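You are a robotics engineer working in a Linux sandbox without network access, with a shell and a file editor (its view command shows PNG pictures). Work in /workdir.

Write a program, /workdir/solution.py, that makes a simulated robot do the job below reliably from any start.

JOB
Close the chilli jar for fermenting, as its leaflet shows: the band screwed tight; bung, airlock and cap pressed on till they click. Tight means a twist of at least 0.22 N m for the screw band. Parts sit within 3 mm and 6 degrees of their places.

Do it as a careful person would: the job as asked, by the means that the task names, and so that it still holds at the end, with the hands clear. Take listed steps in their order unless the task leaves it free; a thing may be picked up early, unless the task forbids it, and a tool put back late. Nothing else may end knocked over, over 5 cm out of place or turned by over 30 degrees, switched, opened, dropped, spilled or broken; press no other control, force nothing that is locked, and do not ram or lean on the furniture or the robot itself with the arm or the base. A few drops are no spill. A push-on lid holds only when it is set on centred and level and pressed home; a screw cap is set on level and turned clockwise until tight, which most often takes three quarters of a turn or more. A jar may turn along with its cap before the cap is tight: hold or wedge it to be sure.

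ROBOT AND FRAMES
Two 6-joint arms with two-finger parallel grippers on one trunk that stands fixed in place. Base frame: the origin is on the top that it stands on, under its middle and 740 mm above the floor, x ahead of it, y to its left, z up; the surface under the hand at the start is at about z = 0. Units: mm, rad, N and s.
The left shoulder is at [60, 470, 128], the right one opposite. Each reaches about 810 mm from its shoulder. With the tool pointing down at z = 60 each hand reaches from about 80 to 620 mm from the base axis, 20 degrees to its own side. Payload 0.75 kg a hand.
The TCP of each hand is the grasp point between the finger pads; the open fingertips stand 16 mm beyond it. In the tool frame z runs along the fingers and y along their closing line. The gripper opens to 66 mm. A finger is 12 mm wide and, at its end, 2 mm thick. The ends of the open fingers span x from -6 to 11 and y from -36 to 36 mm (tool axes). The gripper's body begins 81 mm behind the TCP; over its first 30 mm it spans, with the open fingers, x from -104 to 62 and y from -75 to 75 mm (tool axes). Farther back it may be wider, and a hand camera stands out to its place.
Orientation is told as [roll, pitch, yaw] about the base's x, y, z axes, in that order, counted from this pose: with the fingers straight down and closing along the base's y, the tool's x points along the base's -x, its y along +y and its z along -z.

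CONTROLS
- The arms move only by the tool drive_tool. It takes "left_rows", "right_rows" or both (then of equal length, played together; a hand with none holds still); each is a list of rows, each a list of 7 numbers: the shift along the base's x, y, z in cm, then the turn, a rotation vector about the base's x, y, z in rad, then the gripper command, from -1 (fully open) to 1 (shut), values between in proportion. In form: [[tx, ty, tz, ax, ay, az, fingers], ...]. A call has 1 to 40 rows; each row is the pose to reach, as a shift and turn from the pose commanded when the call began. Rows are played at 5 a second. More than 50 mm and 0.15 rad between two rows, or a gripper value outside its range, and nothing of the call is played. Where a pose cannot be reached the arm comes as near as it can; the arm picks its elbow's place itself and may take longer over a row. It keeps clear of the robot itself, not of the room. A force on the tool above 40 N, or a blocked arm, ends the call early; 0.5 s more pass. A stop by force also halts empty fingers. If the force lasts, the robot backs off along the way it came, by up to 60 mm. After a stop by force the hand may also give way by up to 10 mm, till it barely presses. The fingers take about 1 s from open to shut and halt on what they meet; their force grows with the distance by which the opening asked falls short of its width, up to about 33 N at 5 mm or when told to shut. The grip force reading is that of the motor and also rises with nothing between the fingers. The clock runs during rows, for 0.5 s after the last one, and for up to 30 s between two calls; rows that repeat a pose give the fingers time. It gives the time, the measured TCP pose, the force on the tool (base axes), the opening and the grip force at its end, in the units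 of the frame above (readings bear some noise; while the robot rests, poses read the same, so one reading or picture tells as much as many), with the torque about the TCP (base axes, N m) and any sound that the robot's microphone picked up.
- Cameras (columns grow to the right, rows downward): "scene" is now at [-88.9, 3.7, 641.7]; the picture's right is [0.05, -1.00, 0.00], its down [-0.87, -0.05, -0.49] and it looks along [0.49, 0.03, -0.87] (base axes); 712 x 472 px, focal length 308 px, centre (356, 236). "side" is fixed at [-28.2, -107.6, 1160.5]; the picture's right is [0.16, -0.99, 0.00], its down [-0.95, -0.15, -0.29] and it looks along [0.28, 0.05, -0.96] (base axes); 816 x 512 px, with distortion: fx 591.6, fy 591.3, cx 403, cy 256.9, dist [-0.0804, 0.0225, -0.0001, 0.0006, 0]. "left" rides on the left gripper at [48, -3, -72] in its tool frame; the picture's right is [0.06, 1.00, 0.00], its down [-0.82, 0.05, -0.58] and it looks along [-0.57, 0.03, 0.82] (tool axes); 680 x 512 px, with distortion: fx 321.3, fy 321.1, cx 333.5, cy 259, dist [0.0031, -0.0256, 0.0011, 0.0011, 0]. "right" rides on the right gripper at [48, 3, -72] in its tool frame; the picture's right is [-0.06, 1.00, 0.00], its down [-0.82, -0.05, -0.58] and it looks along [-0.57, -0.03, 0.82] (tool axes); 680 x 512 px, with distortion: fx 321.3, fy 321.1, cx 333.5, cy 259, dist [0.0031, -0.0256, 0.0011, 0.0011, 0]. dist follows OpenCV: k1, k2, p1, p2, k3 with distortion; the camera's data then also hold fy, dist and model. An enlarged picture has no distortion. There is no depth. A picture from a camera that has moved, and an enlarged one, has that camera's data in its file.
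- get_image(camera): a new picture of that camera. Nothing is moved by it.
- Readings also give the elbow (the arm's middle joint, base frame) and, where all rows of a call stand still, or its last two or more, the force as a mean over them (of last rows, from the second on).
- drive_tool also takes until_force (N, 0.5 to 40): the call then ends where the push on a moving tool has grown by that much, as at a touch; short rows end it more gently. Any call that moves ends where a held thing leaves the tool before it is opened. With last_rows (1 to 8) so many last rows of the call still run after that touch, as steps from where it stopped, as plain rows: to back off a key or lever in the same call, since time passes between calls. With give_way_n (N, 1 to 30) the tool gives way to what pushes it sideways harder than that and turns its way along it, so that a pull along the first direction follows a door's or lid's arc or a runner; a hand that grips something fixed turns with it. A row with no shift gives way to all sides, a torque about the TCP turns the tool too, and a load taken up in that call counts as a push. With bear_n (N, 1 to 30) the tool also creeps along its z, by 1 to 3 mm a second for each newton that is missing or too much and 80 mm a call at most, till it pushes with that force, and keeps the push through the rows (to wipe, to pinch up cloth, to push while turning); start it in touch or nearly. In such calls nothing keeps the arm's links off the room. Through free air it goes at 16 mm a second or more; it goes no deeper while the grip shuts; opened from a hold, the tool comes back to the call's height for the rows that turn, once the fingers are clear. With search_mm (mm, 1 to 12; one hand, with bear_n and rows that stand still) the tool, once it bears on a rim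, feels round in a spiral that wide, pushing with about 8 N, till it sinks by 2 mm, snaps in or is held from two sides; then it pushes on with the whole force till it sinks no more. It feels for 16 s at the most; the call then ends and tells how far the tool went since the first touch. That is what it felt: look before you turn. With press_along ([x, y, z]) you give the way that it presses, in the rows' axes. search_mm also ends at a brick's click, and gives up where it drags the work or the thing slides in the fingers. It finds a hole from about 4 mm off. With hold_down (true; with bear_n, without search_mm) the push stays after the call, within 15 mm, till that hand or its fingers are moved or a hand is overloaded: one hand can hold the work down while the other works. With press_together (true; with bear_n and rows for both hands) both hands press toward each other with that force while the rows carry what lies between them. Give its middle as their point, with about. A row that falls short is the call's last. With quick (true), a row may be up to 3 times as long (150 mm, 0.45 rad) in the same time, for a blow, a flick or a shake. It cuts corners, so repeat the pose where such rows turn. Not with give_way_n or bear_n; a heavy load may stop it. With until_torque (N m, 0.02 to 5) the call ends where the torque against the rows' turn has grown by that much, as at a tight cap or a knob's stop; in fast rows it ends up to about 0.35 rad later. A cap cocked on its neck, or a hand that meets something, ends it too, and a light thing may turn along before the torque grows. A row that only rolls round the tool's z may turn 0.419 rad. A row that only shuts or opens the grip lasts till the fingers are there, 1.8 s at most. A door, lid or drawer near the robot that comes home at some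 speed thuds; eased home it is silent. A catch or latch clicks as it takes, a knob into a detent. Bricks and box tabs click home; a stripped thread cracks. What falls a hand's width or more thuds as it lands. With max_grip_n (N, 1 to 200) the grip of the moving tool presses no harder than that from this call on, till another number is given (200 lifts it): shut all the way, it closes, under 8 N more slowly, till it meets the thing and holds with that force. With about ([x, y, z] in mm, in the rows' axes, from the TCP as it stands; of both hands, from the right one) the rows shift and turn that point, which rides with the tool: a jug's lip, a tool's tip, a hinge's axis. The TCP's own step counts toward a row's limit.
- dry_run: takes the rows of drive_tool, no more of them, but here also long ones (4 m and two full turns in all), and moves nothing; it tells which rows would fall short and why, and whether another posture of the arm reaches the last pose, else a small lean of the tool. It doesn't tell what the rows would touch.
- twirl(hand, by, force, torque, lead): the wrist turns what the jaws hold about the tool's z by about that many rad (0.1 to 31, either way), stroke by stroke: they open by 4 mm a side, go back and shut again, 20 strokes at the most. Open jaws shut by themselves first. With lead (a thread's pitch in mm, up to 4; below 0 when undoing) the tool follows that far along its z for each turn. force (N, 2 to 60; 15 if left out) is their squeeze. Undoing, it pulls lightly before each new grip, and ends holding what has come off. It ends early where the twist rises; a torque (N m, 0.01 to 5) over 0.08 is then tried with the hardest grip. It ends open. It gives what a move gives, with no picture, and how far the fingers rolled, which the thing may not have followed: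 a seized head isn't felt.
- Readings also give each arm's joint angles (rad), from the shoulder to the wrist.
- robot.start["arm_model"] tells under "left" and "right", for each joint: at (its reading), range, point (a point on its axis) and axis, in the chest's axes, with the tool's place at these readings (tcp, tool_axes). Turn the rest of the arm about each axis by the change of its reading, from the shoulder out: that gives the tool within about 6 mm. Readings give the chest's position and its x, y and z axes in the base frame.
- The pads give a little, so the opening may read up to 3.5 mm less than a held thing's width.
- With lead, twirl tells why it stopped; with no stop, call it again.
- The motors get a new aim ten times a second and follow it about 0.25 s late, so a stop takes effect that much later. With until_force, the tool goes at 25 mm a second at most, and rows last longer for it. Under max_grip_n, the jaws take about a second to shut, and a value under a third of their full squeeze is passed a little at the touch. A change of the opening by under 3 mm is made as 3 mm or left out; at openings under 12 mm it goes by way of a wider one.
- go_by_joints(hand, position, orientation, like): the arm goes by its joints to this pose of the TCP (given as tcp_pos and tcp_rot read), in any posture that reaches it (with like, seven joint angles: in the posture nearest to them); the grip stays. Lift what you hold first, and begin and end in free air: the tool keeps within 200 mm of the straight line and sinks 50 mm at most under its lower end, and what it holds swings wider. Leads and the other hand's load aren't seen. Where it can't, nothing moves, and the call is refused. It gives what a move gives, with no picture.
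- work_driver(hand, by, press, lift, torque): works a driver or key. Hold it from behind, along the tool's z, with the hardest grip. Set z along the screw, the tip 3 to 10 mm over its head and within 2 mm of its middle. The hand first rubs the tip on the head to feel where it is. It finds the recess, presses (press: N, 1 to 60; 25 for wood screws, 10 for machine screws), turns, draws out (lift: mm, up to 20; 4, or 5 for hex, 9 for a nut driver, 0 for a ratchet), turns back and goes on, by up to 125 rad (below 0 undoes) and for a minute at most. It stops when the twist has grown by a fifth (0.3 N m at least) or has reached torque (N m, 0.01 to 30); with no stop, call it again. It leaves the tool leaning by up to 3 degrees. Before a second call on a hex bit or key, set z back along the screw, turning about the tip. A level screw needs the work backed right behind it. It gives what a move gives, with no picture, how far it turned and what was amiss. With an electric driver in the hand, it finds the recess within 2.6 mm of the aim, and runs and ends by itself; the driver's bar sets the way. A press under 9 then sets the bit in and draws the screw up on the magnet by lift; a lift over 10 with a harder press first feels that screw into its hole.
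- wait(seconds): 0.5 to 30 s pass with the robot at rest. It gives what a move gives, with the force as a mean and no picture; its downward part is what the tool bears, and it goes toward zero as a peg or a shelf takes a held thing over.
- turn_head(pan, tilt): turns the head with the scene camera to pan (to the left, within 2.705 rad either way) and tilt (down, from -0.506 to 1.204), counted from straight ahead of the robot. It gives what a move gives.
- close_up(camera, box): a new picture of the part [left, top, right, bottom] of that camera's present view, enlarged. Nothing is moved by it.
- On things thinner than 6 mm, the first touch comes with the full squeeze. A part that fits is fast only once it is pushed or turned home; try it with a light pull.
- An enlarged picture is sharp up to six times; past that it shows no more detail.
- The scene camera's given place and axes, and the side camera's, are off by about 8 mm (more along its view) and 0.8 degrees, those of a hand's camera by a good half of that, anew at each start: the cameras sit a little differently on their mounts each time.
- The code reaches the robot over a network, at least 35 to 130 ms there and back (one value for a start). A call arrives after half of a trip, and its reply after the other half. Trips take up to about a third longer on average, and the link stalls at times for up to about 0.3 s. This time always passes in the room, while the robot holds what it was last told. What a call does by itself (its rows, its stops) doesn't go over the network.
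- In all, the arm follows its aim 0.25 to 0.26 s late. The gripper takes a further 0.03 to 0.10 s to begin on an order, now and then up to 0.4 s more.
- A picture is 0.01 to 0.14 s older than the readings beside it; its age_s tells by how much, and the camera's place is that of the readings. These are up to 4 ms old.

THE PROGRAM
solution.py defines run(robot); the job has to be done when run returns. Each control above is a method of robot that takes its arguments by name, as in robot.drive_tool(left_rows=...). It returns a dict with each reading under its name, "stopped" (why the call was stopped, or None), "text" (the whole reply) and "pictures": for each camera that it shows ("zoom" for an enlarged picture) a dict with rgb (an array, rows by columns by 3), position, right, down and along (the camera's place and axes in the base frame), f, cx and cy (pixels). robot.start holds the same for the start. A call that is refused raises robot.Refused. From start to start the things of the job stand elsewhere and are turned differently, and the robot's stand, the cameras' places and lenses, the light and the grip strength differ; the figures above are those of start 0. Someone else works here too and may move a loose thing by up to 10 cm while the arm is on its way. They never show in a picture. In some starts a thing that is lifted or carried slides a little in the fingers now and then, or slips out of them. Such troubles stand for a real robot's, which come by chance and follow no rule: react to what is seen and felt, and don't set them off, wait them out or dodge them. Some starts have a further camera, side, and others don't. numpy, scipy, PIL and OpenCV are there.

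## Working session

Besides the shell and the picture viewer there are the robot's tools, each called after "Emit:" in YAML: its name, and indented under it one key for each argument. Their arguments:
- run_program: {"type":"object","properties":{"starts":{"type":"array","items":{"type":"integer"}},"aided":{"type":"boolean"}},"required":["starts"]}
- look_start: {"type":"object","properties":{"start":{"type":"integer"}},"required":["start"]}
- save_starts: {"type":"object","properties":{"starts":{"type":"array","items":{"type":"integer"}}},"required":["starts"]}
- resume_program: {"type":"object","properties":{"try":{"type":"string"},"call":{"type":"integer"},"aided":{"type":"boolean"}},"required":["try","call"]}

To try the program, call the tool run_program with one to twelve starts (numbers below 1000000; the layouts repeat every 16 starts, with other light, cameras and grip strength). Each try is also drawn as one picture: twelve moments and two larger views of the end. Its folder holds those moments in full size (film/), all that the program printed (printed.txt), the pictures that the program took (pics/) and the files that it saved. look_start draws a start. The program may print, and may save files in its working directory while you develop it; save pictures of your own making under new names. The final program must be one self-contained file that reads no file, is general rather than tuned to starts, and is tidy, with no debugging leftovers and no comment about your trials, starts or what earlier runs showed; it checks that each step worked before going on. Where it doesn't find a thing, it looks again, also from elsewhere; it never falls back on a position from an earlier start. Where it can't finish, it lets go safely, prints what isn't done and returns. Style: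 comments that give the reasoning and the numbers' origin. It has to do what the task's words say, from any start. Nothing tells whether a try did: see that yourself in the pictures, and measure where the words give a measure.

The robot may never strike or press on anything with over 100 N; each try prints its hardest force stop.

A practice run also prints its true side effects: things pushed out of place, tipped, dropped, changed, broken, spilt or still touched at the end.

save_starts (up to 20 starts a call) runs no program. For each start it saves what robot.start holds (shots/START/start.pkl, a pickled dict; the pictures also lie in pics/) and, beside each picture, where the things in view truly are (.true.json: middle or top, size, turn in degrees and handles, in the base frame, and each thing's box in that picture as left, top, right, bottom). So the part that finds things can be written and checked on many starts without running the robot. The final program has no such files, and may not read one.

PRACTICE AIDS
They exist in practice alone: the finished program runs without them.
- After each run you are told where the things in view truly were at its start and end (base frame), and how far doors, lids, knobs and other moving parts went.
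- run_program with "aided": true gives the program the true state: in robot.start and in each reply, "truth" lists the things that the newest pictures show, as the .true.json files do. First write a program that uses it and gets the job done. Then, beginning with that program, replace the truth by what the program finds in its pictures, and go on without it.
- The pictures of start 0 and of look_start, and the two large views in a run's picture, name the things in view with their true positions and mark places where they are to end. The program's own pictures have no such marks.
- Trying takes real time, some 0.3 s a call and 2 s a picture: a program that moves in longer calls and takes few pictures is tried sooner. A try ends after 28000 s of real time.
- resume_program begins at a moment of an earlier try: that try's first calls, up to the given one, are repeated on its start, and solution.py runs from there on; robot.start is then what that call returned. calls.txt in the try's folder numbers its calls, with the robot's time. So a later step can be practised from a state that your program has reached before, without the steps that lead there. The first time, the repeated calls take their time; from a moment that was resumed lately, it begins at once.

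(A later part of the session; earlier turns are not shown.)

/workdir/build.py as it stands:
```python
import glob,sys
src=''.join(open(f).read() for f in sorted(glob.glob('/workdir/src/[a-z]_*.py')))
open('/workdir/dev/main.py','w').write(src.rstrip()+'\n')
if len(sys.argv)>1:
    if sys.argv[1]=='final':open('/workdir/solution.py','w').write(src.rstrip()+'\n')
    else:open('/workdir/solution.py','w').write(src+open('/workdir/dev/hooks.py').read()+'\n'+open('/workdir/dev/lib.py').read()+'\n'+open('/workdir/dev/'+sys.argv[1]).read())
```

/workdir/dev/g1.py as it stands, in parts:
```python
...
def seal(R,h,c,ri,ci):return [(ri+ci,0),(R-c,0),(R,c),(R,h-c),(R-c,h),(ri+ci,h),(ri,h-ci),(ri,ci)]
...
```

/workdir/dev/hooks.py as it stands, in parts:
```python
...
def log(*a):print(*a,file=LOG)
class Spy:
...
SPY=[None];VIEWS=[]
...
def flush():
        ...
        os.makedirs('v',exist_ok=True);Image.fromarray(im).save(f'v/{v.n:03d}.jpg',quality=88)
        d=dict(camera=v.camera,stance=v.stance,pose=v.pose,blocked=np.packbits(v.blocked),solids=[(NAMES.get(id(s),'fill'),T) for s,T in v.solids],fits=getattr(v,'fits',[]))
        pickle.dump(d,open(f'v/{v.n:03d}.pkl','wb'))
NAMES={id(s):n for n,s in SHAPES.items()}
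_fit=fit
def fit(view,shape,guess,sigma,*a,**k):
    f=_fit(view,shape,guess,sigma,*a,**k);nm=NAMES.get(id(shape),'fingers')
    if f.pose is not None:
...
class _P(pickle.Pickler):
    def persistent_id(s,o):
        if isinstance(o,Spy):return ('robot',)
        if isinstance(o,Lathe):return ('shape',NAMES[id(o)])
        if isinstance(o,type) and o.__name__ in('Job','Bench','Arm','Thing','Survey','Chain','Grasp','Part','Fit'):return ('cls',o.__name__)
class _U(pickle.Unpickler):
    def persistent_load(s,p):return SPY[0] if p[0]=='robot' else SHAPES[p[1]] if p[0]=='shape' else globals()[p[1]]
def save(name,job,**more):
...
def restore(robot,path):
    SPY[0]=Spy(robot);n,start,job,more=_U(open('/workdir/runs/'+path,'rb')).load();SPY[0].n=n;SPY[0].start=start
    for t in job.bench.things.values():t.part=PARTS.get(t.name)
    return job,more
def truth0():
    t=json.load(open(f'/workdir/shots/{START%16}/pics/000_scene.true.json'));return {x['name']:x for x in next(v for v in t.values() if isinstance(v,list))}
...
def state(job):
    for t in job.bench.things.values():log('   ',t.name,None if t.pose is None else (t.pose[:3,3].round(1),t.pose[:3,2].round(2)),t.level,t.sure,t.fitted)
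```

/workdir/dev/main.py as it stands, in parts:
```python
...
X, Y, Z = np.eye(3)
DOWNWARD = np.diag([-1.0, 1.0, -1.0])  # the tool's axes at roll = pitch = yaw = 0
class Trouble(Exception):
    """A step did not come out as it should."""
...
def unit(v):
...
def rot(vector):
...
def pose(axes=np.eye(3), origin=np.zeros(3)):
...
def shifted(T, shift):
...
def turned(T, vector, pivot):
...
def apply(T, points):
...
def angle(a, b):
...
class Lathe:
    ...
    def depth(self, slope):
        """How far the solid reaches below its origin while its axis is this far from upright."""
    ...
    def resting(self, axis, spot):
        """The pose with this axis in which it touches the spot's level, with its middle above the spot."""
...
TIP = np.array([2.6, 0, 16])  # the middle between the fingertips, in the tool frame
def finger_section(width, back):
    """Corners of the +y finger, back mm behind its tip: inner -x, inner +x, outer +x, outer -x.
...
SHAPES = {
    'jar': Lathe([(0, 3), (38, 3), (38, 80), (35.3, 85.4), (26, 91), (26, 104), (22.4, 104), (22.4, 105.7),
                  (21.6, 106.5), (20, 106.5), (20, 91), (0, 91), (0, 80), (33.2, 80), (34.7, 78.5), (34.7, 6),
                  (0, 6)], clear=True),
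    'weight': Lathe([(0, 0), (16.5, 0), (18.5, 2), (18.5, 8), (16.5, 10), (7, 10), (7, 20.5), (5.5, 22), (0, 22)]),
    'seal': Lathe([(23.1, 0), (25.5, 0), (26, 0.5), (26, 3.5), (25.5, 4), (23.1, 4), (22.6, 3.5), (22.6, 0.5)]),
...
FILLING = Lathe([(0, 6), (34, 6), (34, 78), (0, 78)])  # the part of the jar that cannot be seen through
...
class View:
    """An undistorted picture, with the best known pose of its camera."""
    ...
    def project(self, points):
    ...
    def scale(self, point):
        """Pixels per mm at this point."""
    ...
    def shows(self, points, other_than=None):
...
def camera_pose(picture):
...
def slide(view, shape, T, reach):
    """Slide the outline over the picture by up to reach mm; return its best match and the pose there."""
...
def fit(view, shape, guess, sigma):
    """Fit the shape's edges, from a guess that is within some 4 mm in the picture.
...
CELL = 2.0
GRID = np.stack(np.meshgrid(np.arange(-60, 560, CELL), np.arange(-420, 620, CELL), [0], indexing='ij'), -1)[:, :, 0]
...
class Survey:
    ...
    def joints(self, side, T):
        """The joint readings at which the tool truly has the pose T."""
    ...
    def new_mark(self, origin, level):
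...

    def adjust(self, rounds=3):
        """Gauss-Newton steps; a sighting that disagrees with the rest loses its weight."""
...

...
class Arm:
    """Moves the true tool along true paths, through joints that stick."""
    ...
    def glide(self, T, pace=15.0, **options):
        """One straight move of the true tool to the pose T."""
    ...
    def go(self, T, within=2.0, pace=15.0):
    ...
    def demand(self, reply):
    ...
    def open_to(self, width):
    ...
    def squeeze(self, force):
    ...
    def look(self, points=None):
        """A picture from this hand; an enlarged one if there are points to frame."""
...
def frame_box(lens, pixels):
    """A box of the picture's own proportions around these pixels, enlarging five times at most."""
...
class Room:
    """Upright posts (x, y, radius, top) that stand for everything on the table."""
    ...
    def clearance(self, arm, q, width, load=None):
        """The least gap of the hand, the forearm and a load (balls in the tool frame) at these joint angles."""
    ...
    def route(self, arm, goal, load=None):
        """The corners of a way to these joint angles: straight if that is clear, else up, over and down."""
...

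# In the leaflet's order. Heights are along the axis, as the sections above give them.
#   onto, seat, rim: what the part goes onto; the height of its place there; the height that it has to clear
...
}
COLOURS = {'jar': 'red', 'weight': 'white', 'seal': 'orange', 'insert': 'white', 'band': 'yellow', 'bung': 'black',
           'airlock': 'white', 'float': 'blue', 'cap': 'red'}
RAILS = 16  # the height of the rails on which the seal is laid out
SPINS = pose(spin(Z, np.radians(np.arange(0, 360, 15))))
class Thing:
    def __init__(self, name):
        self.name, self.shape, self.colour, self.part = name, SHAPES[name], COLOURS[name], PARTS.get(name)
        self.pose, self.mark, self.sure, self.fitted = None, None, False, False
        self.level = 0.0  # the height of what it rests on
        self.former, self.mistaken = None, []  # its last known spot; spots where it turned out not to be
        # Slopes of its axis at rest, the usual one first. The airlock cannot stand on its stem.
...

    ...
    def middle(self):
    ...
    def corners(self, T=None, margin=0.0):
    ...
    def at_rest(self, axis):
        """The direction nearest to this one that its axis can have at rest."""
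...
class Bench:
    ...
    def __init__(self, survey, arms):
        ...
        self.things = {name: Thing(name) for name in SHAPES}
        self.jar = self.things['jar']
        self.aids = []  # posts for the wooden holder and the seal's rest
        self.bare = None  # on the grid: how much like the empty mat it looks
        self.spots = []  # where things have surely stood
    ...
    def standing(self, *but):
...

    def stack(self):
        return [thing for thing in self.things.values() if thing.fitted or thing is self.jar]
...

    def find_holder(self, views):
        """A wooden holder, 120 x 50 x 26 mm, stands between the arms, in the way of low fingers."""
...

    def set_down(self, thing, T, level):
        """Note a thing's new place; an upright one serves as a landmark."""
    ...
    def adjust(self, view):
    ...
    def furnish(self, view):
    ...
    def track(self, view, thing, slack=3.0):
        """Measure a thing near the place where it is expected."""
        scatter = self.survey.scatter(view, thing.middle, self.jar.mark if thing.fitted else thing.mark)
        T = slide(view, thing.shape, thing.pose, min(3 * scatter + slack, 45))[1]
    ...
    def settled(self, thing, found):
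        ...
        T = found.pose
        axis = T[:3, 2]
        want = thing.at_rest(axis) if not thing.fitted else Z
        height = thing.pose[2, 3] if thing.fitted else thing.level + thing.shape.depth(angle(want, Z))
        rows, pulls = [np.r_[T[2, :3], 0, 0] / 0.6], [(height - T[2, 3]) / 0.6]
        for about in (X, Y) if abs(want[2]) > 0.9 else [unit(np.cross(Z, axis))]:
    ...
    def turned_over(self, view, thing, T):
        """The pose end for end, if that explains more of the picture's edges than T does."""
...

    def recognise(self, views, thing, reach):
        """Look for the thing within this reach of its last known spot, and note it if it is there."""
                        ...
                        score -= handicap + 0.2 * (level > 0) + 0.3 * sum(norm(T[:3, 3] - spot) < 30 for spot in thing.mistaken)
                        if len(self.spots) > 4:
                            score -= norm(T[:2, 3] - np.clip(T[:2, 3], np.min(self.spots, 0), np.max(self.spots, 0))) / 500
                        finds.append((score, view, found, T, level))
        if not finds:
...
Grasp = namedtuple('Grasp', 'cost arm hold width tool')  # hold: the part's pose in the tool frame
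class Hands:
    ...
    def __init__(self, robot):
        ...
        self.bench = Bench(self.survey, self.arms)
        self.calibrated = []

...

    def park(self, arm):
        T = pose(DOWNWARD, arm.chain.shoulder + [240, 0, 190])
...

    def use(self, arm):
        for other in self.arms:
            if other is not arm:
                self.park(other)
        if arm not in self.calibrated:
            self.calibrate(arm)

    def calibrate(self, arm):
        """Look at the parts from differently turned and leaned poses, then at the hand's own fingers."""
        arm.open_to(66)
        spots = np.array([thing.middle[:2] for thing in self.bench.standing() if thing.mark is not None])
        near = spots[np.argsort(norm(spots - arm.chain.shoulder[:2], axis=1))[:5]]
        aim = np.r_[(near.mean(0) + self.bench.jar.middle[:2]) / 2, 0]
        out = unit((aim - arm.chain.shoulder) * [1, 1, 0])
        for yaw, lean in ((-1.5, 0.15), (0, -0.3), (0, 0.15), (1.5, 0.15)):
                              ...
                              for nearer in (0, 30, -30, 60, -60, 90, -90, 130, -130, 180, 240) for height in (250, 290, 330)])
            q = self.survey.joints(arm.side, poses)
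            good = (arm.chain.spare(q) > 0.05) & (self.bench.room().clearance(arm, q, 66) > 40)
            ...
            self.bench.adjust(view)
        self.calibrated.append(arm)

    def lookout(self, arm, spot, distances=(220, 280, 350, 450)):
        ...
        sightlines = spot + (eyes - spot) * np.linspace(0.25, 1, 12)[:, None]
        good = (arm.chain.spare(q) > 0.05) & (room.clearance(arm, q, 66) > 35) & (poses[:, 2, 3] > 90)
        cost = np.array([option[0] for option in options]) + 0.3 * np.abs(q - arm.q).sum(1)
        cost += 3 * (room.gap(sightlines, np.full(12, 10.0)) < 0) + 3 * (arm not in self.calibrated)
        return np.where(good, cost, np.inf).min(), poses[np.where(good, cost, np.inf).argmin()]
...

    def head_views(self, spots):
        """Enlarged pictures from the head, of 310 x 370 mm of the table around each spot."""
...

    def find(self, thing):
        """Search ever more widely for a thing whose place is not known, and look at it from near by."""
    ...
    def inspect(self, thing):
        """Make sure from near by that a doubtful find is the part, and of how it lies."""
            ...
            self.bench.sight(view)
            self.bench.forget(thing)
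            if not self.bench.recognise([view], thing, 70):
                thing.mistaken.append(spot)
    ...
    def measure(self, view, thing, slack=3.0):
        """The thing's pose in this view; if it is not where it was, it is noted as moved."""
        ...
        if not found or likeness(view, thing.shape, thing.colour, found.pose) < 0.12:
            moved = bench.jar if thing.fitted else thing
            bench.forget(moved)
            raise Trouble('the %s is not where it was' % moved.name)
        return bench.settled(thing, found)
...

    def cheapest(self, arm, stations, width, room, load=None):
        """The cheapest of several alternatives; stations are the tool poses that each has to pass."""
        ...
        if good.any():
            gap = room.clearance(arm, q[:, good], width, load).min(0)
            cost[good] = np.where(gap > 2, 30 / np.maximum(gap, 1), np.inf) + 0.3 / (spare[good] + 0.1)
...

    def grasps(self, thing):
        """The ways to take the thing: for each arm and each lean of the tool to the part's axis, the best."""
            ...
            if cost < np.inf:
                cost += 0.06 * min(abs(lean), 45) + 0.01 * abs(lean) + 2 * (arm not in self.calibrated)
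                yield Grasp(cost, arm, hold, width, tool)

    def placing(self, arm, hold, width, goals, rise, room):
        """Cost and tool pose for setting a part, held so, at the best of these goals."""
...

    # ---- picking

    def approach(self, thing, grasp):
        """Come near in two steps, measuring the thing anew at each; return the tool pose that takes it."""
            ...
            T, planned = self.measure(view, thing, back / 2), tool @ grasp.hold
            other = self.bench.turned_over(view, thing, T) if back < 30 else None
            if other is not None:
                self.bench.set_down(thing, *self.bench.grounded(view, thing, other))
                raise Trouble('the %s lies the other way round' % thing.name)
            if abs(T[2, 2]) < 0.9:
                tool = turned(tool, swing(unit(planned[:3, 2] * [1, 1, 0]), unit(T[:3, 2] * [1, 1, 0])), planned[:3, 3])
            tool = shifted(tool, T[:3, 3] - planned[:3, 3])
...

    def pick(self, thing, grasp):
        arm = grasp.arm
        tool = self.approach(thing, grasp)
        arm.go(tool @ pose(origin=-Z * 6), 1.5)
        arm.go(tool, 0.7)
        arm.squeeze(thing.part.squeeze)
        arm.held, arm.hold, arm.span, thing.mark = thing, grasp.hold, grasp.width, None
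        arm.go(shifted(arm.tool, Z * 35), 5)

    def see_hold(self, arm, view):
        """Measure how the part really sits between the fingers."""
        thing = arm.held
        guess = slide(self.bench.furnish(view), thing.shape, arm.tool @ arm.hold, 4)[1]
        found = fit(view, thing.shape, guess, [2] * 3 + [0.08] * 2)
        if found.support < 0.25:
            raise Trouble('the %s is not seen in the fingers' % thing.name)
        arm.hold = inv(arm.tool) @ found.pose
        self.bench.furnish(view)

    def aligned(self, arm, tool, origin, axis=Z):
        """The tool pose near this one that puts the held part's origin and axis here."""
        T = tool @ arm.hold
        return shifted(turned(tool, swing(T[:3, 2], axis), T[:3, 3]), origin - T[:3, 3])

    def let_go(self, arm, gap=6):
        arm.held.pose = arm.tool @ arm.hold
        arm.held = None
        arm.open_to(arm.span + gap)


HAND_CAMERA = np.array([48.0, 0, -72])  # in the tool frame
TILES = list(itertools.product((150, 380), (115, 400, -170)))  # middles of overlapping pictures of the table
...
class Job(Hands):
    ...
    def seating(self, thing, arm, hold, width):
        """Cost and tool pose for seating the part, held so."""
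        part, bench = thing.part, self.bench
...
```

```bash
cd /workdir; python3 - <<'EOF'
def sub(f,a,b,n=1):
    s=open('src/'+f).read()
    assert s.count(a)>=1,(f,a)
    open('src/'+f,'w').write(s.replace(a,b) if n==0 else s.replace(a,b,n))
def between(f,a,b,new):
    s=open('src/'+f).read();i=s.index(a);j=s.index(b,i)
    open('src/'+f,'w').write(s[:i]+new+s[j:])
f='g_bench.py'
between(f,"# In the leaflet's order.","COLOURS =",'''# In the leaflet's order. The numbers follow from the sections above.
#   seat, rim:     the height of its place above the jar's foot, and the height that it has to clear on the way in
#   width, grip:   what the fingers span, and the height on the part that their tips reach down to
#   squeeze, lean: the grip's force, and how far in degrees the tool may lean to the part's axis at the jar
#   waist:         height and diameter at which it is taken when it lies on its side or upside down
#   tips:          the opening that sets both fingertips on its top face, if it has to be pressed or tightened
# The rubber parts squash: the bung is held lightly, and the seal by its wall, so that both stay round.
Part = namedtuple('Part', 'seat rim width grip squeeze lean waist tips')
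PARTS = {
    'weight': Part(80, 106.5, 14, 14.5, 20, 0, (5, 37), None),
    'seal': Part(104, 106.5, 3.4, 1.5, 10, 0, None, None),
    'insert': Part(104, 108, 26, 10, 20, 20, (6.5, 52), None),
    'band': Part(95, 112, 60.4, 6, 33, 0, (10, 60.4), 50),
    'bung': Part(113, 121, 23, 10.5, 3, 50, (13, 23), 15),
    'airlock': Part(115, 131, 32, 42, 33, 90, (42, 32), 27),
    'float': Part(135, 181, 20, 30, 12, 50, (22, 20), None),
    'cap': Part(171, 181, 39, 3.5, 20, 50, (6.5, 39), 24),
}
''')
sub(f,'''        self.pose, self.mark, self.sure, self.fitted = None, None, False, False
        self.level = 0.0  # the height of what it rests on
''','''        self.pose, self.mark, self.sure = None, None, False
        self.level = 0.0  # the height of what it rests on
        self.perched = False  # it lies on the jar, but not in its seat
        self.proud = None  # once it is in its seat: how much higher than home
        self.home = False
''')
sub(f,'''        self.jar = self.things['jar']
''','''        self.jar = self.things['jar']
        self.restack()
''')
between(f,"    def stack(self):","    def find_holder",'''    def fitted(self):
        return [thing for thing in self.things.values() if thing.proud is not None]

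    def room(self, *but):
        """The parts and the holder are set out to be got at, so there is a hand's room around them."""
        # The seal's rest is lower than its rails, so that fingers can get at the seal.
        posts = [(x, y, radius, top - 4 * (top == RAILS)) for x, y, radius, top in self.aids]
        posts += [post for thing in self.standing(*but) for post in thing.posts()]
        (_, right), (far, left) = self.extent()
        return Room(posts, far + 45, (right - 100, left + 250), self.jar.shape.top + 20)

    def extent(self):
        """The corners of the box in which the job's things have been seen; at first, all of the grid."""
        spots = self.spots if len(self.spots) > 4 else GRID[[0, -1], [0, -1], :2]
        return np.min(spots, 0), np.max(spots, 0)

    def free_spot(self, thing, near):
        """The nearest spot of bare mat with room for the part and the fingers, and at the jar for the whole hand."""
        reach = thing.shape.span / 2 + 30
        cost = norm(GRID - near, axis=-1) + 400 * (1 - cv2.blur(self.bare, (int(2 * reach / CELL),) * 2))
        cost += 10 * norm(GRID[..., :2] - np.clip(GRID[..., :2], *self.extent()), axis=-1)
        for x, y, radius, top in self.room(thing).posts:
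            cost += 10 * np.maximum(radius + reach + 50 * (top > 80) - norm(GRID - [x, y, 0], axis=-1), 0)
        return GRID[np.unravel_index(cost.argmin(), cost.shape)]

''')
between(f,"    def set_down(","    def adjust(",'''    def set_down(self, thing, T, level, doubt=300):
        """Note a thing's new place; one that stands upright on the table serves as a landmark."""
        thing.pose, thing.level, thing.mark, thing.former = T, level, None, T[:3, 3] * [1, 1, 0]
        thing.perched, thing.proud = level > 50, None
        if T[2, 2] > 0.99 and not thing.perched:
            thing.mark = self.survey.new_mark(thing.former + Z * level, doubt)
        self.restack()

    def seat(self, thing, proud):
        """Note a part in its seat. The jar slides easily, so after each touch it counts as a new landmark."""
        thing.proud, thing.perched = proud, False
        self.set_down(self.jar, self.jar.pose, 0, doubt=2)

    def forget(self, thing):
        thing.pose, thing.mark, thing.proud, thing.perched = None, None, None, False
        self.restack()

    def restack(self):
        self.jar.shape = Stack([(thing.shape, thing.part.seat + thing.proud) for thing in self.fitted()])
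        for thing in self.fitted():
            thing.pose = None if self.jar.pose is None else shifted(self.jar.pose, Z * (thing.part.seat + thing.proud))

''')
sub(f,"self.jar.mark if thing.fitted else thing.mark)","thing.mark)")
sub(f,'''        axis = T[:3, 2]
        want = thing.at_rest(axis) if not thing.fitted else Z
        height = thing.pose[2, 3] if thing.fitted else thing.level + thing.shape.depth(angle(want, Z))
''','''        if thing.perched:
            return T
        axis = T[:3, 2]
        want = thing.at_rest(axis)
        height = thing.level + thing.shape.depth(angle(want, Z))
''')
sub(f,'''                        if len(self.spots) > 4:
                            score -= norm(T[:2, 3] - np.clip(T[:2, 3], np.min(self.spots, 0), np.max(self.spots, 0))) / 500
''','''                        score -= norm(T[:2, 3] - np.clip(T[:2, 3], *self.extent())) / 500
''')
sub(f,'''    def recognise(self, views, thing, reach):''','''    def on_jar(self, view, thing):
        """The pose of a part that lies on the jar, in its seat or anyhow; None if it is not there."""
        def matched(guess, reach):
            found = fit(view, thing.shape, slide(view, thing.shape, guess, reach)[1], [3, 3, 4, 0.1, 0.1])
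            return (likeness(view, thing.shape, thing.colour, found.pose) if found.share else 0), found.pose

        foot = self.jar.pose[:3, 3]
        finds = [matched(pose(origin=foot + Z * (thing.part.seat + (thing.proud or 0))), 6)]
        if finds[0][0] < 0.1:
            finds += [matched(thing.shape.resting(axis, foot + Z * thing.part.rim), 30)
                      for axis in directions([0.4, *thing.slopes], 8)]
        score, T = max(finds, key=lambda find: find[0])
        return T if score > 0.1 else None

    def recognise(self, views, thing, reach):''')

f='h_hands.py'
between(f,"        self.calibrated = []","    def park(",'''        robot.turn_head(pan=0.15, tilt=1.1)  # the table between the arms fills the picture
        self.head = robot.get_image(camera='scene')['pictures']['scene']

    # ---- getting about

    def travel(self, arm, T):
        """Go by way of the air above the jar; before coming down near it, see that it is still in its place."""
        jar = self.bench.jar
        *over, goal = self.bench.room().route(arm, self.survey.joints(arm.side, T))
        if jar.pose is not None and norm((T - jar.pose)[:2, 3]) < 280 and arm.chain.tool(over[-1])[2, 3] > T[2, 3] + 25:
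            arm.travel(over)
            over, view = [], self.head_view(jar.corners(margin=60))
            if view.shows(jar.corners(), jar.shape).mean() > 0.7:
                self.measure(view, jar)
        arm.travel([*over, goal])

''')
between(f,"    def use(","        arm.open_to(66)\n        spots",'''    def use(self, arm):
        for other in self.arms:
            if other is not arm:
                self.park(other)

    def calibrate(self, arm):
        """Look at the parts from differently turned and leaned poses, then at the hand's own fingers."""
        self.use(arm)
''')
sub(f,'''        spots = np.array([thing.middle[:2] for thing in self.bench.standing() if thing.mark is not None])
        near = spots[np.argsort(norm(spots - arm.chain.shoulder[:2], axis=1))[:5]]
        aim = np.r_[(near.mean(0) + self.bench.jar.middle[:2]) / 2, 0]
''','''        spots = np.array([thing.middle for thing in self.bench.standing() if thing.mark is not None])
        near = spots[np.argsort(norm(spots - arm.chain.shoulder, axis=1))[:5]]
        aim = (near.mean(0) + spots[0]) / 2 * [1, 1, 0]  # the first is the jar, where precision counts most
''')
sub(f,"        self.calibrated.append(arm)\n","")
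sub(f," & (poses[:, 2, 3] > 90)"," & (poses[:, 2, 3] > room.overhead)")
sub(f," + 3 * (arm not in self.calibrated)","")
sub(f," + 2 * (arm not in self.calibrated)","")
between(f,"    def head_views(","    def find(",'''    def head_view(self, points):
        """An enlarged picture of these points from the head, with the arms marked as blocked."""
        box = frame_box(self.head, View(self.head, 'scene', None).project(points))
        picture = self.robot.close_up(camera='scene', box=box)['pictures']['zoom']
        view = self.bench.furnish(View(picture, 'scene', camera_pose(picture)))
        for arm in self.arms:
            for centre, radius in zip(*arm_balls(arm, arm.q, arm.width, arm.load)):
                pixel = np.clip(view.project(centre), -9999, 9999).astype(int).tolist()
                cv2.circle(view.blocked, pixel, int(min((radius + 8) * view.scale(centre), 999)), 1, -1)
        return view

    def head_views(self, spots):
        """Pictures of 310 x 370 mm of the table around each spot, with the arms out of the way."""
        for arm in self.arms:
            self.park(arm)
        return [self.head_view(np.array(list(itertools.product((x - 155, x + 155), (y - 185, y + 185), [20]))))
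                for x, y in spots]

''')
sub(f,'''            moved = bench.jar if thing.fitted else thing
            bench.forget(moved)
            raise Trouble('the %s is not where it was' % moved.name)''','''            bench.forget(thing)
            raise Trouble('the %s is not where it was' % thing.name)''')
between(f,"    def cheapest(","        q = self.survey",'''    def cheapest(self, arm, stations, width, room):
        """Cost and first pose of the best of several alternatives; stations are the tool poses that each passes."""
''')
sub(f,"gap = room.clearance(arm, q[:, good], width, load).min(0)","gap = room.clearance(arm, q[:, good], width).min(0)")
between(f,"    def grasps(","    def placing(",'''    def grasps(self, thing, T):
        """The ways to take the thing at the pose T: for each arm and each lean of the tool to its axis, the best."""
        bench, part = self.bench, thing.part
        room = bench.room(thing, *([bench.jar, *bench.fitted()] if thing.perched else []))
        slope = np.degrees(angle(T[:3, 2], Z))
        level = T[2, 3] - thing.shape.depth(np.radians(slope))
        # The fingers close along a level line, so on a part that lies over there are only two ways round.
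        starts = T @ (SPINS[::12] if 30 < slope < 150 else SPINS)
        for arm, lean in itertools.product(self.arms, range(-180, 180, 10)):
            R = rot(Y * np.radians(lean)) @ DOWNWARD
            if slope < 30 and abs(lean) <= part.lean:
                width, tip = part.width, Z * (part.grip + 0.06 * abs(lean))
                tip = tip + Y * (thing.shape.radius - width / 2) * (thing.name == 'seal')
            elif part.waist and abs(abs(lean) - slope) < 55:
                width, tip = part.waist[1], Z * part.waist[0] + R[:, 2] * min(thing.shape.height / 5, 6)
                # The fingertip is 10 mm wide; leaning, its corner has to stay off the table.
                low = apply(T, tip[None])[0, 2] - level - 5 * np.sin(np.radians(abs(abs(lean) - slope)))
                tip = tip - R[:, 2] * max(1.5 - low, 0)
            else:
                continue
            # The band will turn with the wrist, so its axis is the tool's own.
            hold = inv(pose(R, tip - R @ (TIP * (Z if thing.name == 'band' else 1))))
            tools = starts @ inv(hold)
            stations = [tools, tools @ pose(origin=-Z * 70), shifted(tools, Z * 35)]
            cost, tool = self.cheapest(arm, stations, opening(width), room)
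            if cost < np.inf:
                yield Grasp(cost + 0.06 * min(abs(lean), 45) + 0.01 * abs(lean), arm, hold, width, tool)

''')
between(f,"    def placing(","    # ---- picking",'''    def placing(self, grasp, goals, rise, room):
        """Cost and tool pose for setting a part, held so, at the best of these goals."""
        tools = goals @ inv(grasp.hold)
        return self.cheapest(grasp.arm, [tools, shifted(tools, Z * rise)], min(grasp.width + 8, Arm.WIDEST), room)

''')
sub(f,"            other = self.bench.turned_over(view, thing, T) if back < 30 else None\n","            other = self.bench.turned_over(view, thing, T) if back < 30 and not thing.perched else None\n")
sub(f,"            if abs(T[2, 2]) < 0.9:\n","            if abs(T[2, 2]) < 0.87:\n")
between(f,"    def pick(","    def aligned(",'''    def pick(self, thing, grasp):
        arm = grasp.arm
        tool = self.approach(thing, grasp)
        arm.go(tool @ pose(origin=-Z * 6), 1.5)
        arm.go(shifted(tool, Z * 1.5), 0.8)
        arm.lower(tool)
        arm.squeeze(thing.part.squeeze)
        if not 0.5 * grasp.width < arm.width < grasp.width + 4:
            raise Trouble('the fingers have not closed on the %s' % thing.name)
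        arm.held, arm.hold, arm.span, thing.mark = thing, grasp.hold, grasp.width, None
        arm.go(shifted(arm.tool, Z * 35), 5)

    def see_hold(self, arm, view):
        """Measure how the part really sits between the fingers; it may have slid, or swung about their line."""
        thing, held = arm.held, arm.tool @ arm.hold
        self.bench.furnish(view)
        pivot = apply(arm.tool, TIP[None] - Z * 3)[0]
        tries = [(0, 8)] + [(swung, 15) for swung in (0, -0.25, 0.25, -0.5, 0.5, -0.8, 0.8)]
        guesses = [slide(view, thing.shape, turned(held, arm.tool[:3, 1] * swung, pivot), reach) for swung, reach in tries[:1]]
        if guesses[0][0] < 0.35:
            guesses += [slide(view, thing.shape, turned(held, arm.tool[:3, 1] * swung, pivot), reach) for swung, reach in tries[1:]]
        found = fit(view, thing.shape, max(guesses, key=lambda guess: guess[0])[1], [2] * 3 + [0.08] * 2)
        if found.support < 0.25:
            raise Trouble('the %s is not seen in the fingers' % thing.name)
        arm.hold = inv(arm.tool) @ found.pose
        self.bench.furnish(view)

''')
between(f,"    def let_go(","HAND_CAMERA = ",'''    def let_go(self, arm):
        """Open by 4 mm a side, or to 14 mm (below 12 the gripper goes by way of a wider opening), and draw back."""
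        arm.relax()
        arm.held = None
        arm.open_to(max(arm.span + 8, 14))
        arm.go(arm.tool @ pose(origin=-Z * 40), 5)

    def put_down(self, arm, tool, rest):
        """Set the held part on the table, in the pose rest."""
        thing = arm.held
        self.travel(arm, shifted(tool, Z * 35))
        self.see_hold(arm, arm.look(thing.corners(arm.tool @ arm.hold, 8)))
        tool = self.aligned(arm, tool, rest[:3, 3], rest[:3, 2])
        arm.go(shifted(tool, Z * 7), 1.5)
        arm.lower(tool)
        self.bench.set_down(thing, rest, 0, doubt=3)
        self.let_go(arm)

    def recover(self):
        """After a mishap: note what has been lost, and get the fingers clear of what they were at."""
        for arm in self.arms:
            if arm.held and arm.empty:
                arm.held.former = (arm.tool @ arm.hold)[:3, 3] * [1, 1, 0]
                self.bench.forget(arm.held)
                arm.held = None
            arm.relax()
            if not arm.held and arm.grip == 1:
                arm.open_to(max(arm.width + 8, 14))
            if arm.tool[2, 3] < self.bench.room().overhead + 40:
                arm.glide(shifted(arm.tool, Z * 40) if arm.held else arm.tool @ pose(origin=-Z * 40))


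''')
EOF
cat > src/i_job.py <<'EOF'
# ---------------------------------------------------------------- the job

class Job(Hands):
    PITCH = 4 / (2 * np.pi)  # the band sinks by 4 mm a turn

    def look_round(self):
        bench, views = self.bench, self.head_views(TILES)
        bench.find_holder(views)
        things = sorted(bench.things.values(), key=lambda thing: -thing.shape.radius)
        for thing in things:
            bench.recognise(views, thing, np.inf)
        if bench.jar.pose is None:
            self.find(bench.jar)
        for arm in self.arms:
            self.calibrate(arm)
        bench.find_holder([bench.furnish(view) for view in views])
        for thing in things:
            if thing.pose is None or not self.inspect(thing):
                self.find(thing)

    # ---- planning

    def seating(self, thing, grasp):
        """Cost and tool pose for seating the part, held so."""
        part, bench = thing.part, self.bench
        if angle(grasp.hold[:3, 2], -Z) > np.radians(part.lean + 12) or grasp.width != part.width:
            return np.inf, None
        goals = shifted(SPINS, bench.jar.pose[:3, 3] + Z * part.seat)
        return self.placing(grasp, goals, part.rim - part.seat + 45, bench.room(thing, bench.jar, *bench.fitted()))

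    def direct(self, thing, grasps):
        """Cost and grasp of the best way straight to the seat; (inf, None) if there is none."""
        options = [(grasp.cost + self.seating(thing, grasp)[0], grasp) for grasp in grasps]
        return min([(np.inf, None), *options], key=lambda option: option[0])

    def staging(self, thing, grasps):
        """Grasp, tool pose and resting pose for setting the part down where it can be taken better.

        That hands it over to the other arm, or turns it: by a quarter each time, as the tool
        leans one way to pick it up and the other way to set it down.
        """
        room, options = self.bench.room(thing), []
        spots = {tuple(self.bench.free_spot(thing, near)) for near in ([170, 0, 0], [290, 0, 0], [240, 200, 0], [240, -200, 0])}
        for spot, axis in itertools.product(spots, directions([slope for slope in thing.slopes if slope < 2], 8)):
            rest = thing.shape.resting(axis, np.array(spot))
            ways = [(grasp, *self.placing(grasp, rest @ (SPINS if axis[2] > 0.9 else SPINS[::12]), 35, room))
                    for grasp in grasps if abs(angle(grasp.hold[:3, 2], -Z) - angle(axis, Z)) < 1]
            options += [(grasp.cost + cost + 4 * angle(axis, Z), grasp, tool, rest)
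                        for grasp, cost, tool in sorted(ways, key=lambda way: way[0].cost + way[1])[:1] if cost < np.inf]
        if not options:
            raise Trouble('neither hand can bring the %s nearer to its seat' % thing.name)
        # Where the next grasp cannot reach the seat yet, a spot near the jar is the best way on.
        return min(sorted(options, key=lambda option: option[0])[:16], key=lambda option: option[0] + min(
            self.direct(thing, self.grasps(thing, option[3]))[0], 50 + norm((option[3] - self.bench.jar.pose)[:2, 3]) / 30))[1:]

    def sweep(self, arm, tool):
        """The tool pose from which the wrist has its longest clear turn clockwise, and that turn."""
        rolls = np.arange(2.9, -2.95, -0.1)
        tools = turned(tool, np.outer(rolls - self.survey.joints(arm.side, tool)[5], Z), self.bench.jar.pose[:3, 3])
        room = self.bench.room(self.bench.jar, *self.bench.fitted())
        clear = room.clearance(arm, self.survey.joints(arm.side, tools), Arm.WIDEST) > 8
        lengths = [np.argmin([*clear[k:], False]) for k in range(len(clear))]
        if max(lengths) < 6:
            raise Trouble('there is no room to turn the band')
        return tools[np.argmax(lengths)], 0.1 * (max(lengths) - 1)

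    def tips_on(self, thing):
        """The arm and the tool pose that set both fingertips on the top of a part on the jar."""
        top = self.bench.jar.pose[:3, 3] + Z * self.bench.jar.shape.top
        room, options = self.bench.room(self.bench.jar, *self.bench.fitted()), []
        for arm, lean in itertools.product(self.arms, (0,) if thing.name == 'band' else (0, -0.25, 0.25, -0.5, 0.5)):
            R = rot(Y * lean) @ DOWNWARD
            # A leaning fingertip touches with its lower corner; on the band the tool turns about its own axis.
            touch = TIP * Z if thing.name == 'band' else TIP - X * 5.2 * np.sign(lean)
            tools = shifted(SPINS, top) @ pose(R, -R @ touch)
            cost, tool = self.cheapest(arm, [tools, shifted(tools, Z * 35)], Arm.WIDEST, room)
            options.append((cost + 4 * abs(lean) + norm((arm.tool - tool)[:3, 3]) / 200, arm, tool))
        cost, arm, tool = min(options, key=lambda option: option[0])
        if cost == np.inf:
            raise Trouble('neither hand reaches the top of the jar')
        return arm, tool

    # ---- setting a part on

    def aim(self, arm):
        """Measure the held part and the jar in one picture; return the middle of the rim that it goes onto."""
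        thing, jar = arm.held, self.bench.jar
        view = arm.look(np.vstack([thing.corners(arm.tool @ arm.hold, 4), jar.corners()[8:]]))
        self.see_hold(arm, view)
        return apply(self.measure(view, jar), Z[None] * thing.part.rim)[0]

    def set_on(self, arm, tool):
        """Carry the part over its seat, centre it by eye, and lower it till it rests there."""
        thing, part = arm.held, arm.held.part
        if thing.name == 'band':
            tool, stroke = self.sweep(arm, tool)
        # The first look is from a little aside, or the part would hide the rim.
        aside = -unit(tool[:3, 0] * [1, 1, 0]) * 18
        self.travel(arm, self.aligned(arm, tool, self.bench.jar.pose[:3, 3] + Z * (part.rim + 45) + aside))
        for height in (18, 7):
            rim = self.aim(arm)
            arm.go(self.aligned(arm, tool, rim + Z * height), height / 9)
        arm.go(self.aligned(arm, tool, rim + Z * 3), 0.8)
        goal = self.aligned(arm, tool, rim - Z * (part.rim - part.seat))
        if thing.name == 'float':
            # The fingers do not fit into the airlock: they stop at its rim, and the float slides in.
            goal = shifted(goal, Z * (rim[2] + 1 - apply(goal, finger_section(arm.width, 0))[:, 2].min()))
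        left = arm.lower(goal)
        if thing.name in ('weight', 'band', 'airlock') and left > part.rim - part.seat - 4:
            raise Trouble('the %s has met the rim' % thing.name)
        if thing.name == 'band':
            # The first stroke is made in the grip, which keeps the band level while its thread takes.
            for turn in np.linspace(0, stroke, 6)[1:]:
                arm.demand(arm.bear(turned(goal, -Z * turn, rim), 6, self.PITCH * stroke / 5))
            left = arm.tool[2, 3] - goal[2, 3]
        self.bench.seat(thing, max(left, 0) * (part.tips is not None))
        self.let_go(arm)

    # ---- making it fast

    def check_seat(self, thing, arm, tool):
        """Look at the part from over the jar; return the tool pose moved to where its top truly is."""
        bench, planned = self.bench, self.bench.jar.pose[:3, 3] + Z * self.bench.jar.shape.top
        self.use(arm)
        self.travel(arm, shifted(tool, Z * 35))
        arm.open_to(Arm.WIDEST)
        view = arm.look(np.vstack([thing.corners(margin=10), bench.jar.corners()[8:]]))
        jar = self.measure(view, bench.jar)
        T = bench.on_jar(view, thing)
        if T is None:
            thing.former = bench.jar.former
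            bench.forget(thing)
            raise Trouble('the %s is not on the jar' % thing.name)
        off = apply(inv(jar) @ T, thing.shape.middle[None])[0] - thing.shape.middle - Z * thing.part.seat
        log('CHECK', thing.name, off, np.degrees(angle(T[:3, 2], Z)), thing.proud, likeness(view, thing.shape, thing.colour, T))
        if norm(off[:2]) > 3 or angle(T[:3, 2], Z) > 0.12 or off[2] > thing.proud + 4:
            bench.set_down(thing, T, T[2, 3])
            raise Trouble('the %s is not in its seat' % thing.name)
        return shifted(tool, apply(jar, Z[None] * bench.jar.shape.top)[0] - planned)

    def rest_tips(self, thing, arm, tool):
        arm.open_to(thing.part.tips)
        arm.go(shifted(tool, Z * 12), 2)
        arm.go(shifted(tool, Z * 6), 0.8)
        arm.lower(shifted(tool, -Z * (thing.proud + 1)), 2)

    def press(self, thing, arm, tool):
        """Press ever harder till it clicks. The robot stops itself at 40 N, and its friction reads as some 5 N."""
        home, clicks = tool[2, 3] - thing.proud, arm.clicks
        self.rest_tips(thing, arm, tool)
        for force in range(8, 35, 4):
            if arm.clicks == clicks:
                arm.bear(tool, force)
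                log('press', force, arm.tool[2, 3] - home)
        arm.relax()
        self.bench.seat(thing, 0 if arm.clicks > clicks else max(arm.tool[2, 3] - home, 0))
        if arm.clicks == clicks:
            raise Trouble('the %s does not click' % thing.name)

    def tighten(self, thing, arm, tool):
        """Turn the band by its top face, under a push that also keeps the jar from turning along.

        The jar's foot holds 0.015 N m for each newton, so 29 N are good for twice the 0.22 N m asked;
        beyond that the jar slips, which spares the thread. The wrist's friction is in the reading,
        so the twist is counted from what it reads while the band still turns freely.
        """
        twists, home = [], tool[2, 3] - thing.proud
        tool, stroke = self.sweep(arm, tool)
        while len(twists) < 60:
            arm.travel([self.survey.joints(arm.side, shifted(tool, Z * 14))])
            self.rest_tips(thing, arm, tool)
            arm.bear(tool, 15)
            for turn in np.arange(0.25, stroke, 0.25):
                arm.bear(turned(tool, -Z * turn, tool[:3, 3]), 29)
                twists.append(arm.torque[2])
                log('twist', turn, twists[-1], arm.tool[2, 3] - home)
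                tight = len(twists) > 1 and min(twists[-2:]) > min(np.median(twists), 0.2) + 0.24
                if tight:
                    break
            arm.relax()
            self.bench.seat(thing, max(arm.tool[2, 3] - home, 0))
            tool = shifted(tool, Z * (home + thing.proud - tool[2, 3]))
            arm.go(shifted(arm.tool, Z * 14), 3)
            if tight and thing.proud < 2.5:
                return self.bench.seat(thing, 0)
            if tight:
                raise Trouble('the band is tight before it is down')
        raise Trouble('the band does not get tight')

    def finish(self, thing):
        arm, tool = self.tips_on(thing)
        tool = self.check_seat(thing, arm, tool)
        if thing.part.tips:
            (self.tighten if thing.name == 'band' else self.press)(thing, arm, tool)
            arm.go(shifted(arm.tool, Z * 35), 5)
            self.check_seat(thing, *self.tips_on(thing))
        thing.home = True

    # ---- the order of things

    def next_step(self, thing):
        """Take the part one step on from wherever it is."""
        for each in (self.bench.jar, thing):
            if each.pose is None:
                self.find(each)
        arm = next((arm for arm in self.arms if arm.held), None)
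        if arm:
            grasp = Grasp(0, arm, arm.hold, arm.span, arm.tool)
            cost, tool = self.seating(thing, grasp)
            if cost < np.inf:
                self.set_on(arm, tool)
            else:
                self.put_down(arm, *self.staging(thing, [grasp])[1:])
        elif thing.proud is not None:
            self.finish(thing)
        else:
            grasps = list(self.grasps(thing, thing.pose))
            self.pick(thing, self.direct(thing, grasps)[1] or self.staging(thing, grasps)[0])

    def put_on(self, thing):
        """A part takes three steps, or seven if it has to be turned over; the rest are for mishaps."""
        reason = 'it could not be brought to its seat'
        for _ in range(20):
            try:
                self.next_step(thing)
            except Trouble as trouble:
                reason = trouble
                self.recover()
            if thing.home:
                return
        raise Trouble(reason)

    def withdraw(self):
        for arm in self.arms:
            self.park(arm)


def run(robot):
    job = Job(robot)
    try:
        job.look_round()
        for name in PARTS:
            job.put_on(job.bench.things[name])
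    except Trouble as trouble:
        print('Not done: %s (%s).' % (', '.join(name for name in PARTS if not job.bench.things[name].home), trouble))
    job.withdraw()
EOF
python3 - <<'EOF'
s=open('/workdir/dev/hooks.py').read()
s=s.replace("solids=[(NAMES.get(id(s),'fill'),T) for s,T in v.solids]","solids=[(nm_(s),T) for s,T in v.solids]")
s=s.replace("_fit=fit\n","def nm_(s):return 'jar' if isinstance(s,Stack) else 'fill' if s is FILLING else NAMES.get(id(s),'fingers')\n_fit=fit\n")
s=s.replace("nm=NAMES.get(id(shape),'fingers')","nm=nm_(shape)")
s=s.replace("        if isinstance(o,Lathe):return","        if isinstance(o,Stack):return ('stack',[(NAMES[id(a)],float(b)) for a,b in o.layers[1:]])\n        if isinstance(o,Lathe):return")
s=s.replace("SHAPES[p[1]] if p[0]=='shape' else","SHAPES[p[1]] if p[0]=='shape' else Stack([(SHAPES[a],b) for a,b in p[1]]) if p[0]=='stack' else")
s=s.replace("t.level,t.sure,t.fitted)","t.level,t.sure,t.proud,t.home)")
s=s.replace("    for t in job.bench.things.values():t.part=PARTS.get(t.name)\n","    for t in job.bench.things.values():t.part=PARTS.get(t.name)\n    job.bench.restack();JOB[0]=job\n")
s+='''
JOB=[None];STEP=[0]
def _wrap(cls,name,before=None,after=None):
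    f=getattr(cls,name)
    def g(self,*a,**k):
        if before:before(self,*a,**k)
        r=f(self,*a,**k)
        if after:after(self,r,*a,**k)
        return r
    setattr(cls,name,g)
def _step(job,th):
    JOB[0]=job;save('%03d'%SPY[0].n,job);log('STEP',th.name,'t',SPY[0].t,'cpu',round(time.process_time()))
_wrap(Job,'next_step',_step)
_wrap(Job,'look_round',None,lambda j,r:state(j))
_wrap(Job,'pick',lambda j,t,g:log('PICK',t.name,g.arm.side,'cost',round(g.cost,1),'lean',round(np.degrees(angle(g.hold[:3,2],-Z))),'at',t.pose[:3,3].round(),t.pose[:3,2].round(2),'q',j.survey.joints(g.arm.side,g.tool)))
_wrap(Job,'set_on',lambda j,a,T:log('SETON',a.held.name,'q',j.survey.joints(a.side,T)))
_wrap(Job,'put_down',lambda j,a,T,R:log('PUTDOWN',a.held.name,R[:3,3].round(),R[:3,2].round(2)))
_wrap(Job,'find',lambda j,t:log('FIND',t.name,t.former),lambda j,r,t:log('FOUND',t.name,t.pose[:3,3].round(),t.pose[:3,2].round(2),t.level))
_wrap(Job,'see_hold',lambda j,a,v:setattr(a,'h0',a.hold),lambda j,r,a,v:log('HOLD',a.held.name,'d',(a.hold-a.h0)[:3,3].round(1),'tilt',round(np.degrees(angle(a.hold[:3,2],a.h0[:3,2])),1),'w',a.width))
_wrap(Job,'aim',None,lambda j,r,a:log('AIM',r.round(1),'mark',j.bench.jar.pose[:3,3].round(1)))
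_wrap(Arm,'lower',None,lambda a,r,T,*b:log('LOWER',(a.tool-T)[:3,3].round(1)))
_lk=likeness
def likeness(view,shape,colour,T):
    r=_lk(view,shape,colour,T);log(f'  v{view.n} {nm_(shape)} like {r:.2f}');return r
_run=run
def run(robot):
    try:
        if RESUME:
            job,more=restore(robot,RESUME)
            try:
                for name in PARTS:
                    if not job.bench.things[name].home:job.put_on(job.bench.things[name])
                    if name==UPTO:break
            except Trouble as t:print('not done',name,t)
            job.withdraw()
        else:
            SPY[0]=Spy(robot);_run(SPY[0])
    except Exception:traceback.print_exc();log(traceback.format_exc())
    flush();log('END',SPY[0].t,'cpu',round(time.process_time()))
    print([l.strip()[8:] for l in open('log.txt') if l.startswith('TROUBLE')])
'''
open('/workdir/dev/hooks.py','w').write(s)
open('/workdir/build.py','w').write('''import glob,sys
src=''.join(open(f).read() for f in sorted(glob.glob('/workdir/src/[a-z]_*.py')))
open('/workdir/dev/main.py','w').write(src.rstrip()+'\\n')
a=sys.argv[1:]
if a and a[0]=='final':open('/workdir/solution.py','w').write(src.rstrip()+'\\n')
elif a:
    res=None if a[0]=='dev' else '%s/ck_%03d.pkl'%(glob.glob('/workdir/runs/%s*'%a[0])[0].split('/')[-1],int(a[1]))
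    open('/workdir/solution.py','w').write(src+open('/workdir/dev/hooks.py').read()+'\\nRESUME=%r;UPTO=%r\\n'%(res,a[2] if len(a)>2 else None))
''')
EOF
python3 build.py dev; python3 -c "import ast;ast.parse(open('solution.py').read())"; python3 -m pyflakes dev/main.py 2>/dev/null | head; grep -n "fitted\b" src/*.py | grep -v "fitted()" 
```

```text
src/b_shapes.py:108:# The parts' sections, measured in enlarged pictures from several sides. Each stands as it is fitted.
src/b_shapes.py:128:    """The jar with the parts that are on it, as (shape, height) layers. They hide it, so all are fitted as one."""
src/g_bench.py:87:    def fitted(self):
src/g_bench.py:196:        """A fitted pose, drawn toward the known level and slope of the thing at rest."""
src/g_bench.py:223:        """Slide a fitted pose along the line of sight till something bears it; return that pose and level."""
```

```bash
cd /workdir; cat > ed.py <<'EOF'
def sub(f,a,b,n=1):
    s=open('/workdir/src/'+f).read()
    assert s.count(a)>=1,(f,a)
    open('/workdir/src/'+f,'w').write(s.replace(a,b) if n==0 else s.replace(a,b,n))
def between(f,a,b,new):
    s=open('/workdir/src/'+f).read();i=s.index(a);j=s.index(b,i)
    open('/workdir/src/'+f,'w').write(s[:i]+new+s[j:])
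EOF
python3 - <<'EOF'
from ed import *
f='i_job.py'
sub(f,"top = self.bench.jar.pose[:3, 3] + Z * self.bench.jar.shape.top\n        room","top = thing.pose[:3, 3] + Z * thing.shape.height\n        room")
sub(f,"bench, planned = self.bench, self.bench.jar.pose[:3, 3] + Z * self.bench.jar.shape.top","bench, top = self.bench, thing.pose[:3, 3] + Z * thing.shape.height")
sub(f,"return shifted(tool, apply(jar, Z[None] * bench.jar.shape.top)[0] - planned)","return shifted(tool, (apply(jar, Z[None] * top[2])[0] - top) * [1, 1, 0])")
EOF
python3 build.py dev
```

```text
(no output)
```

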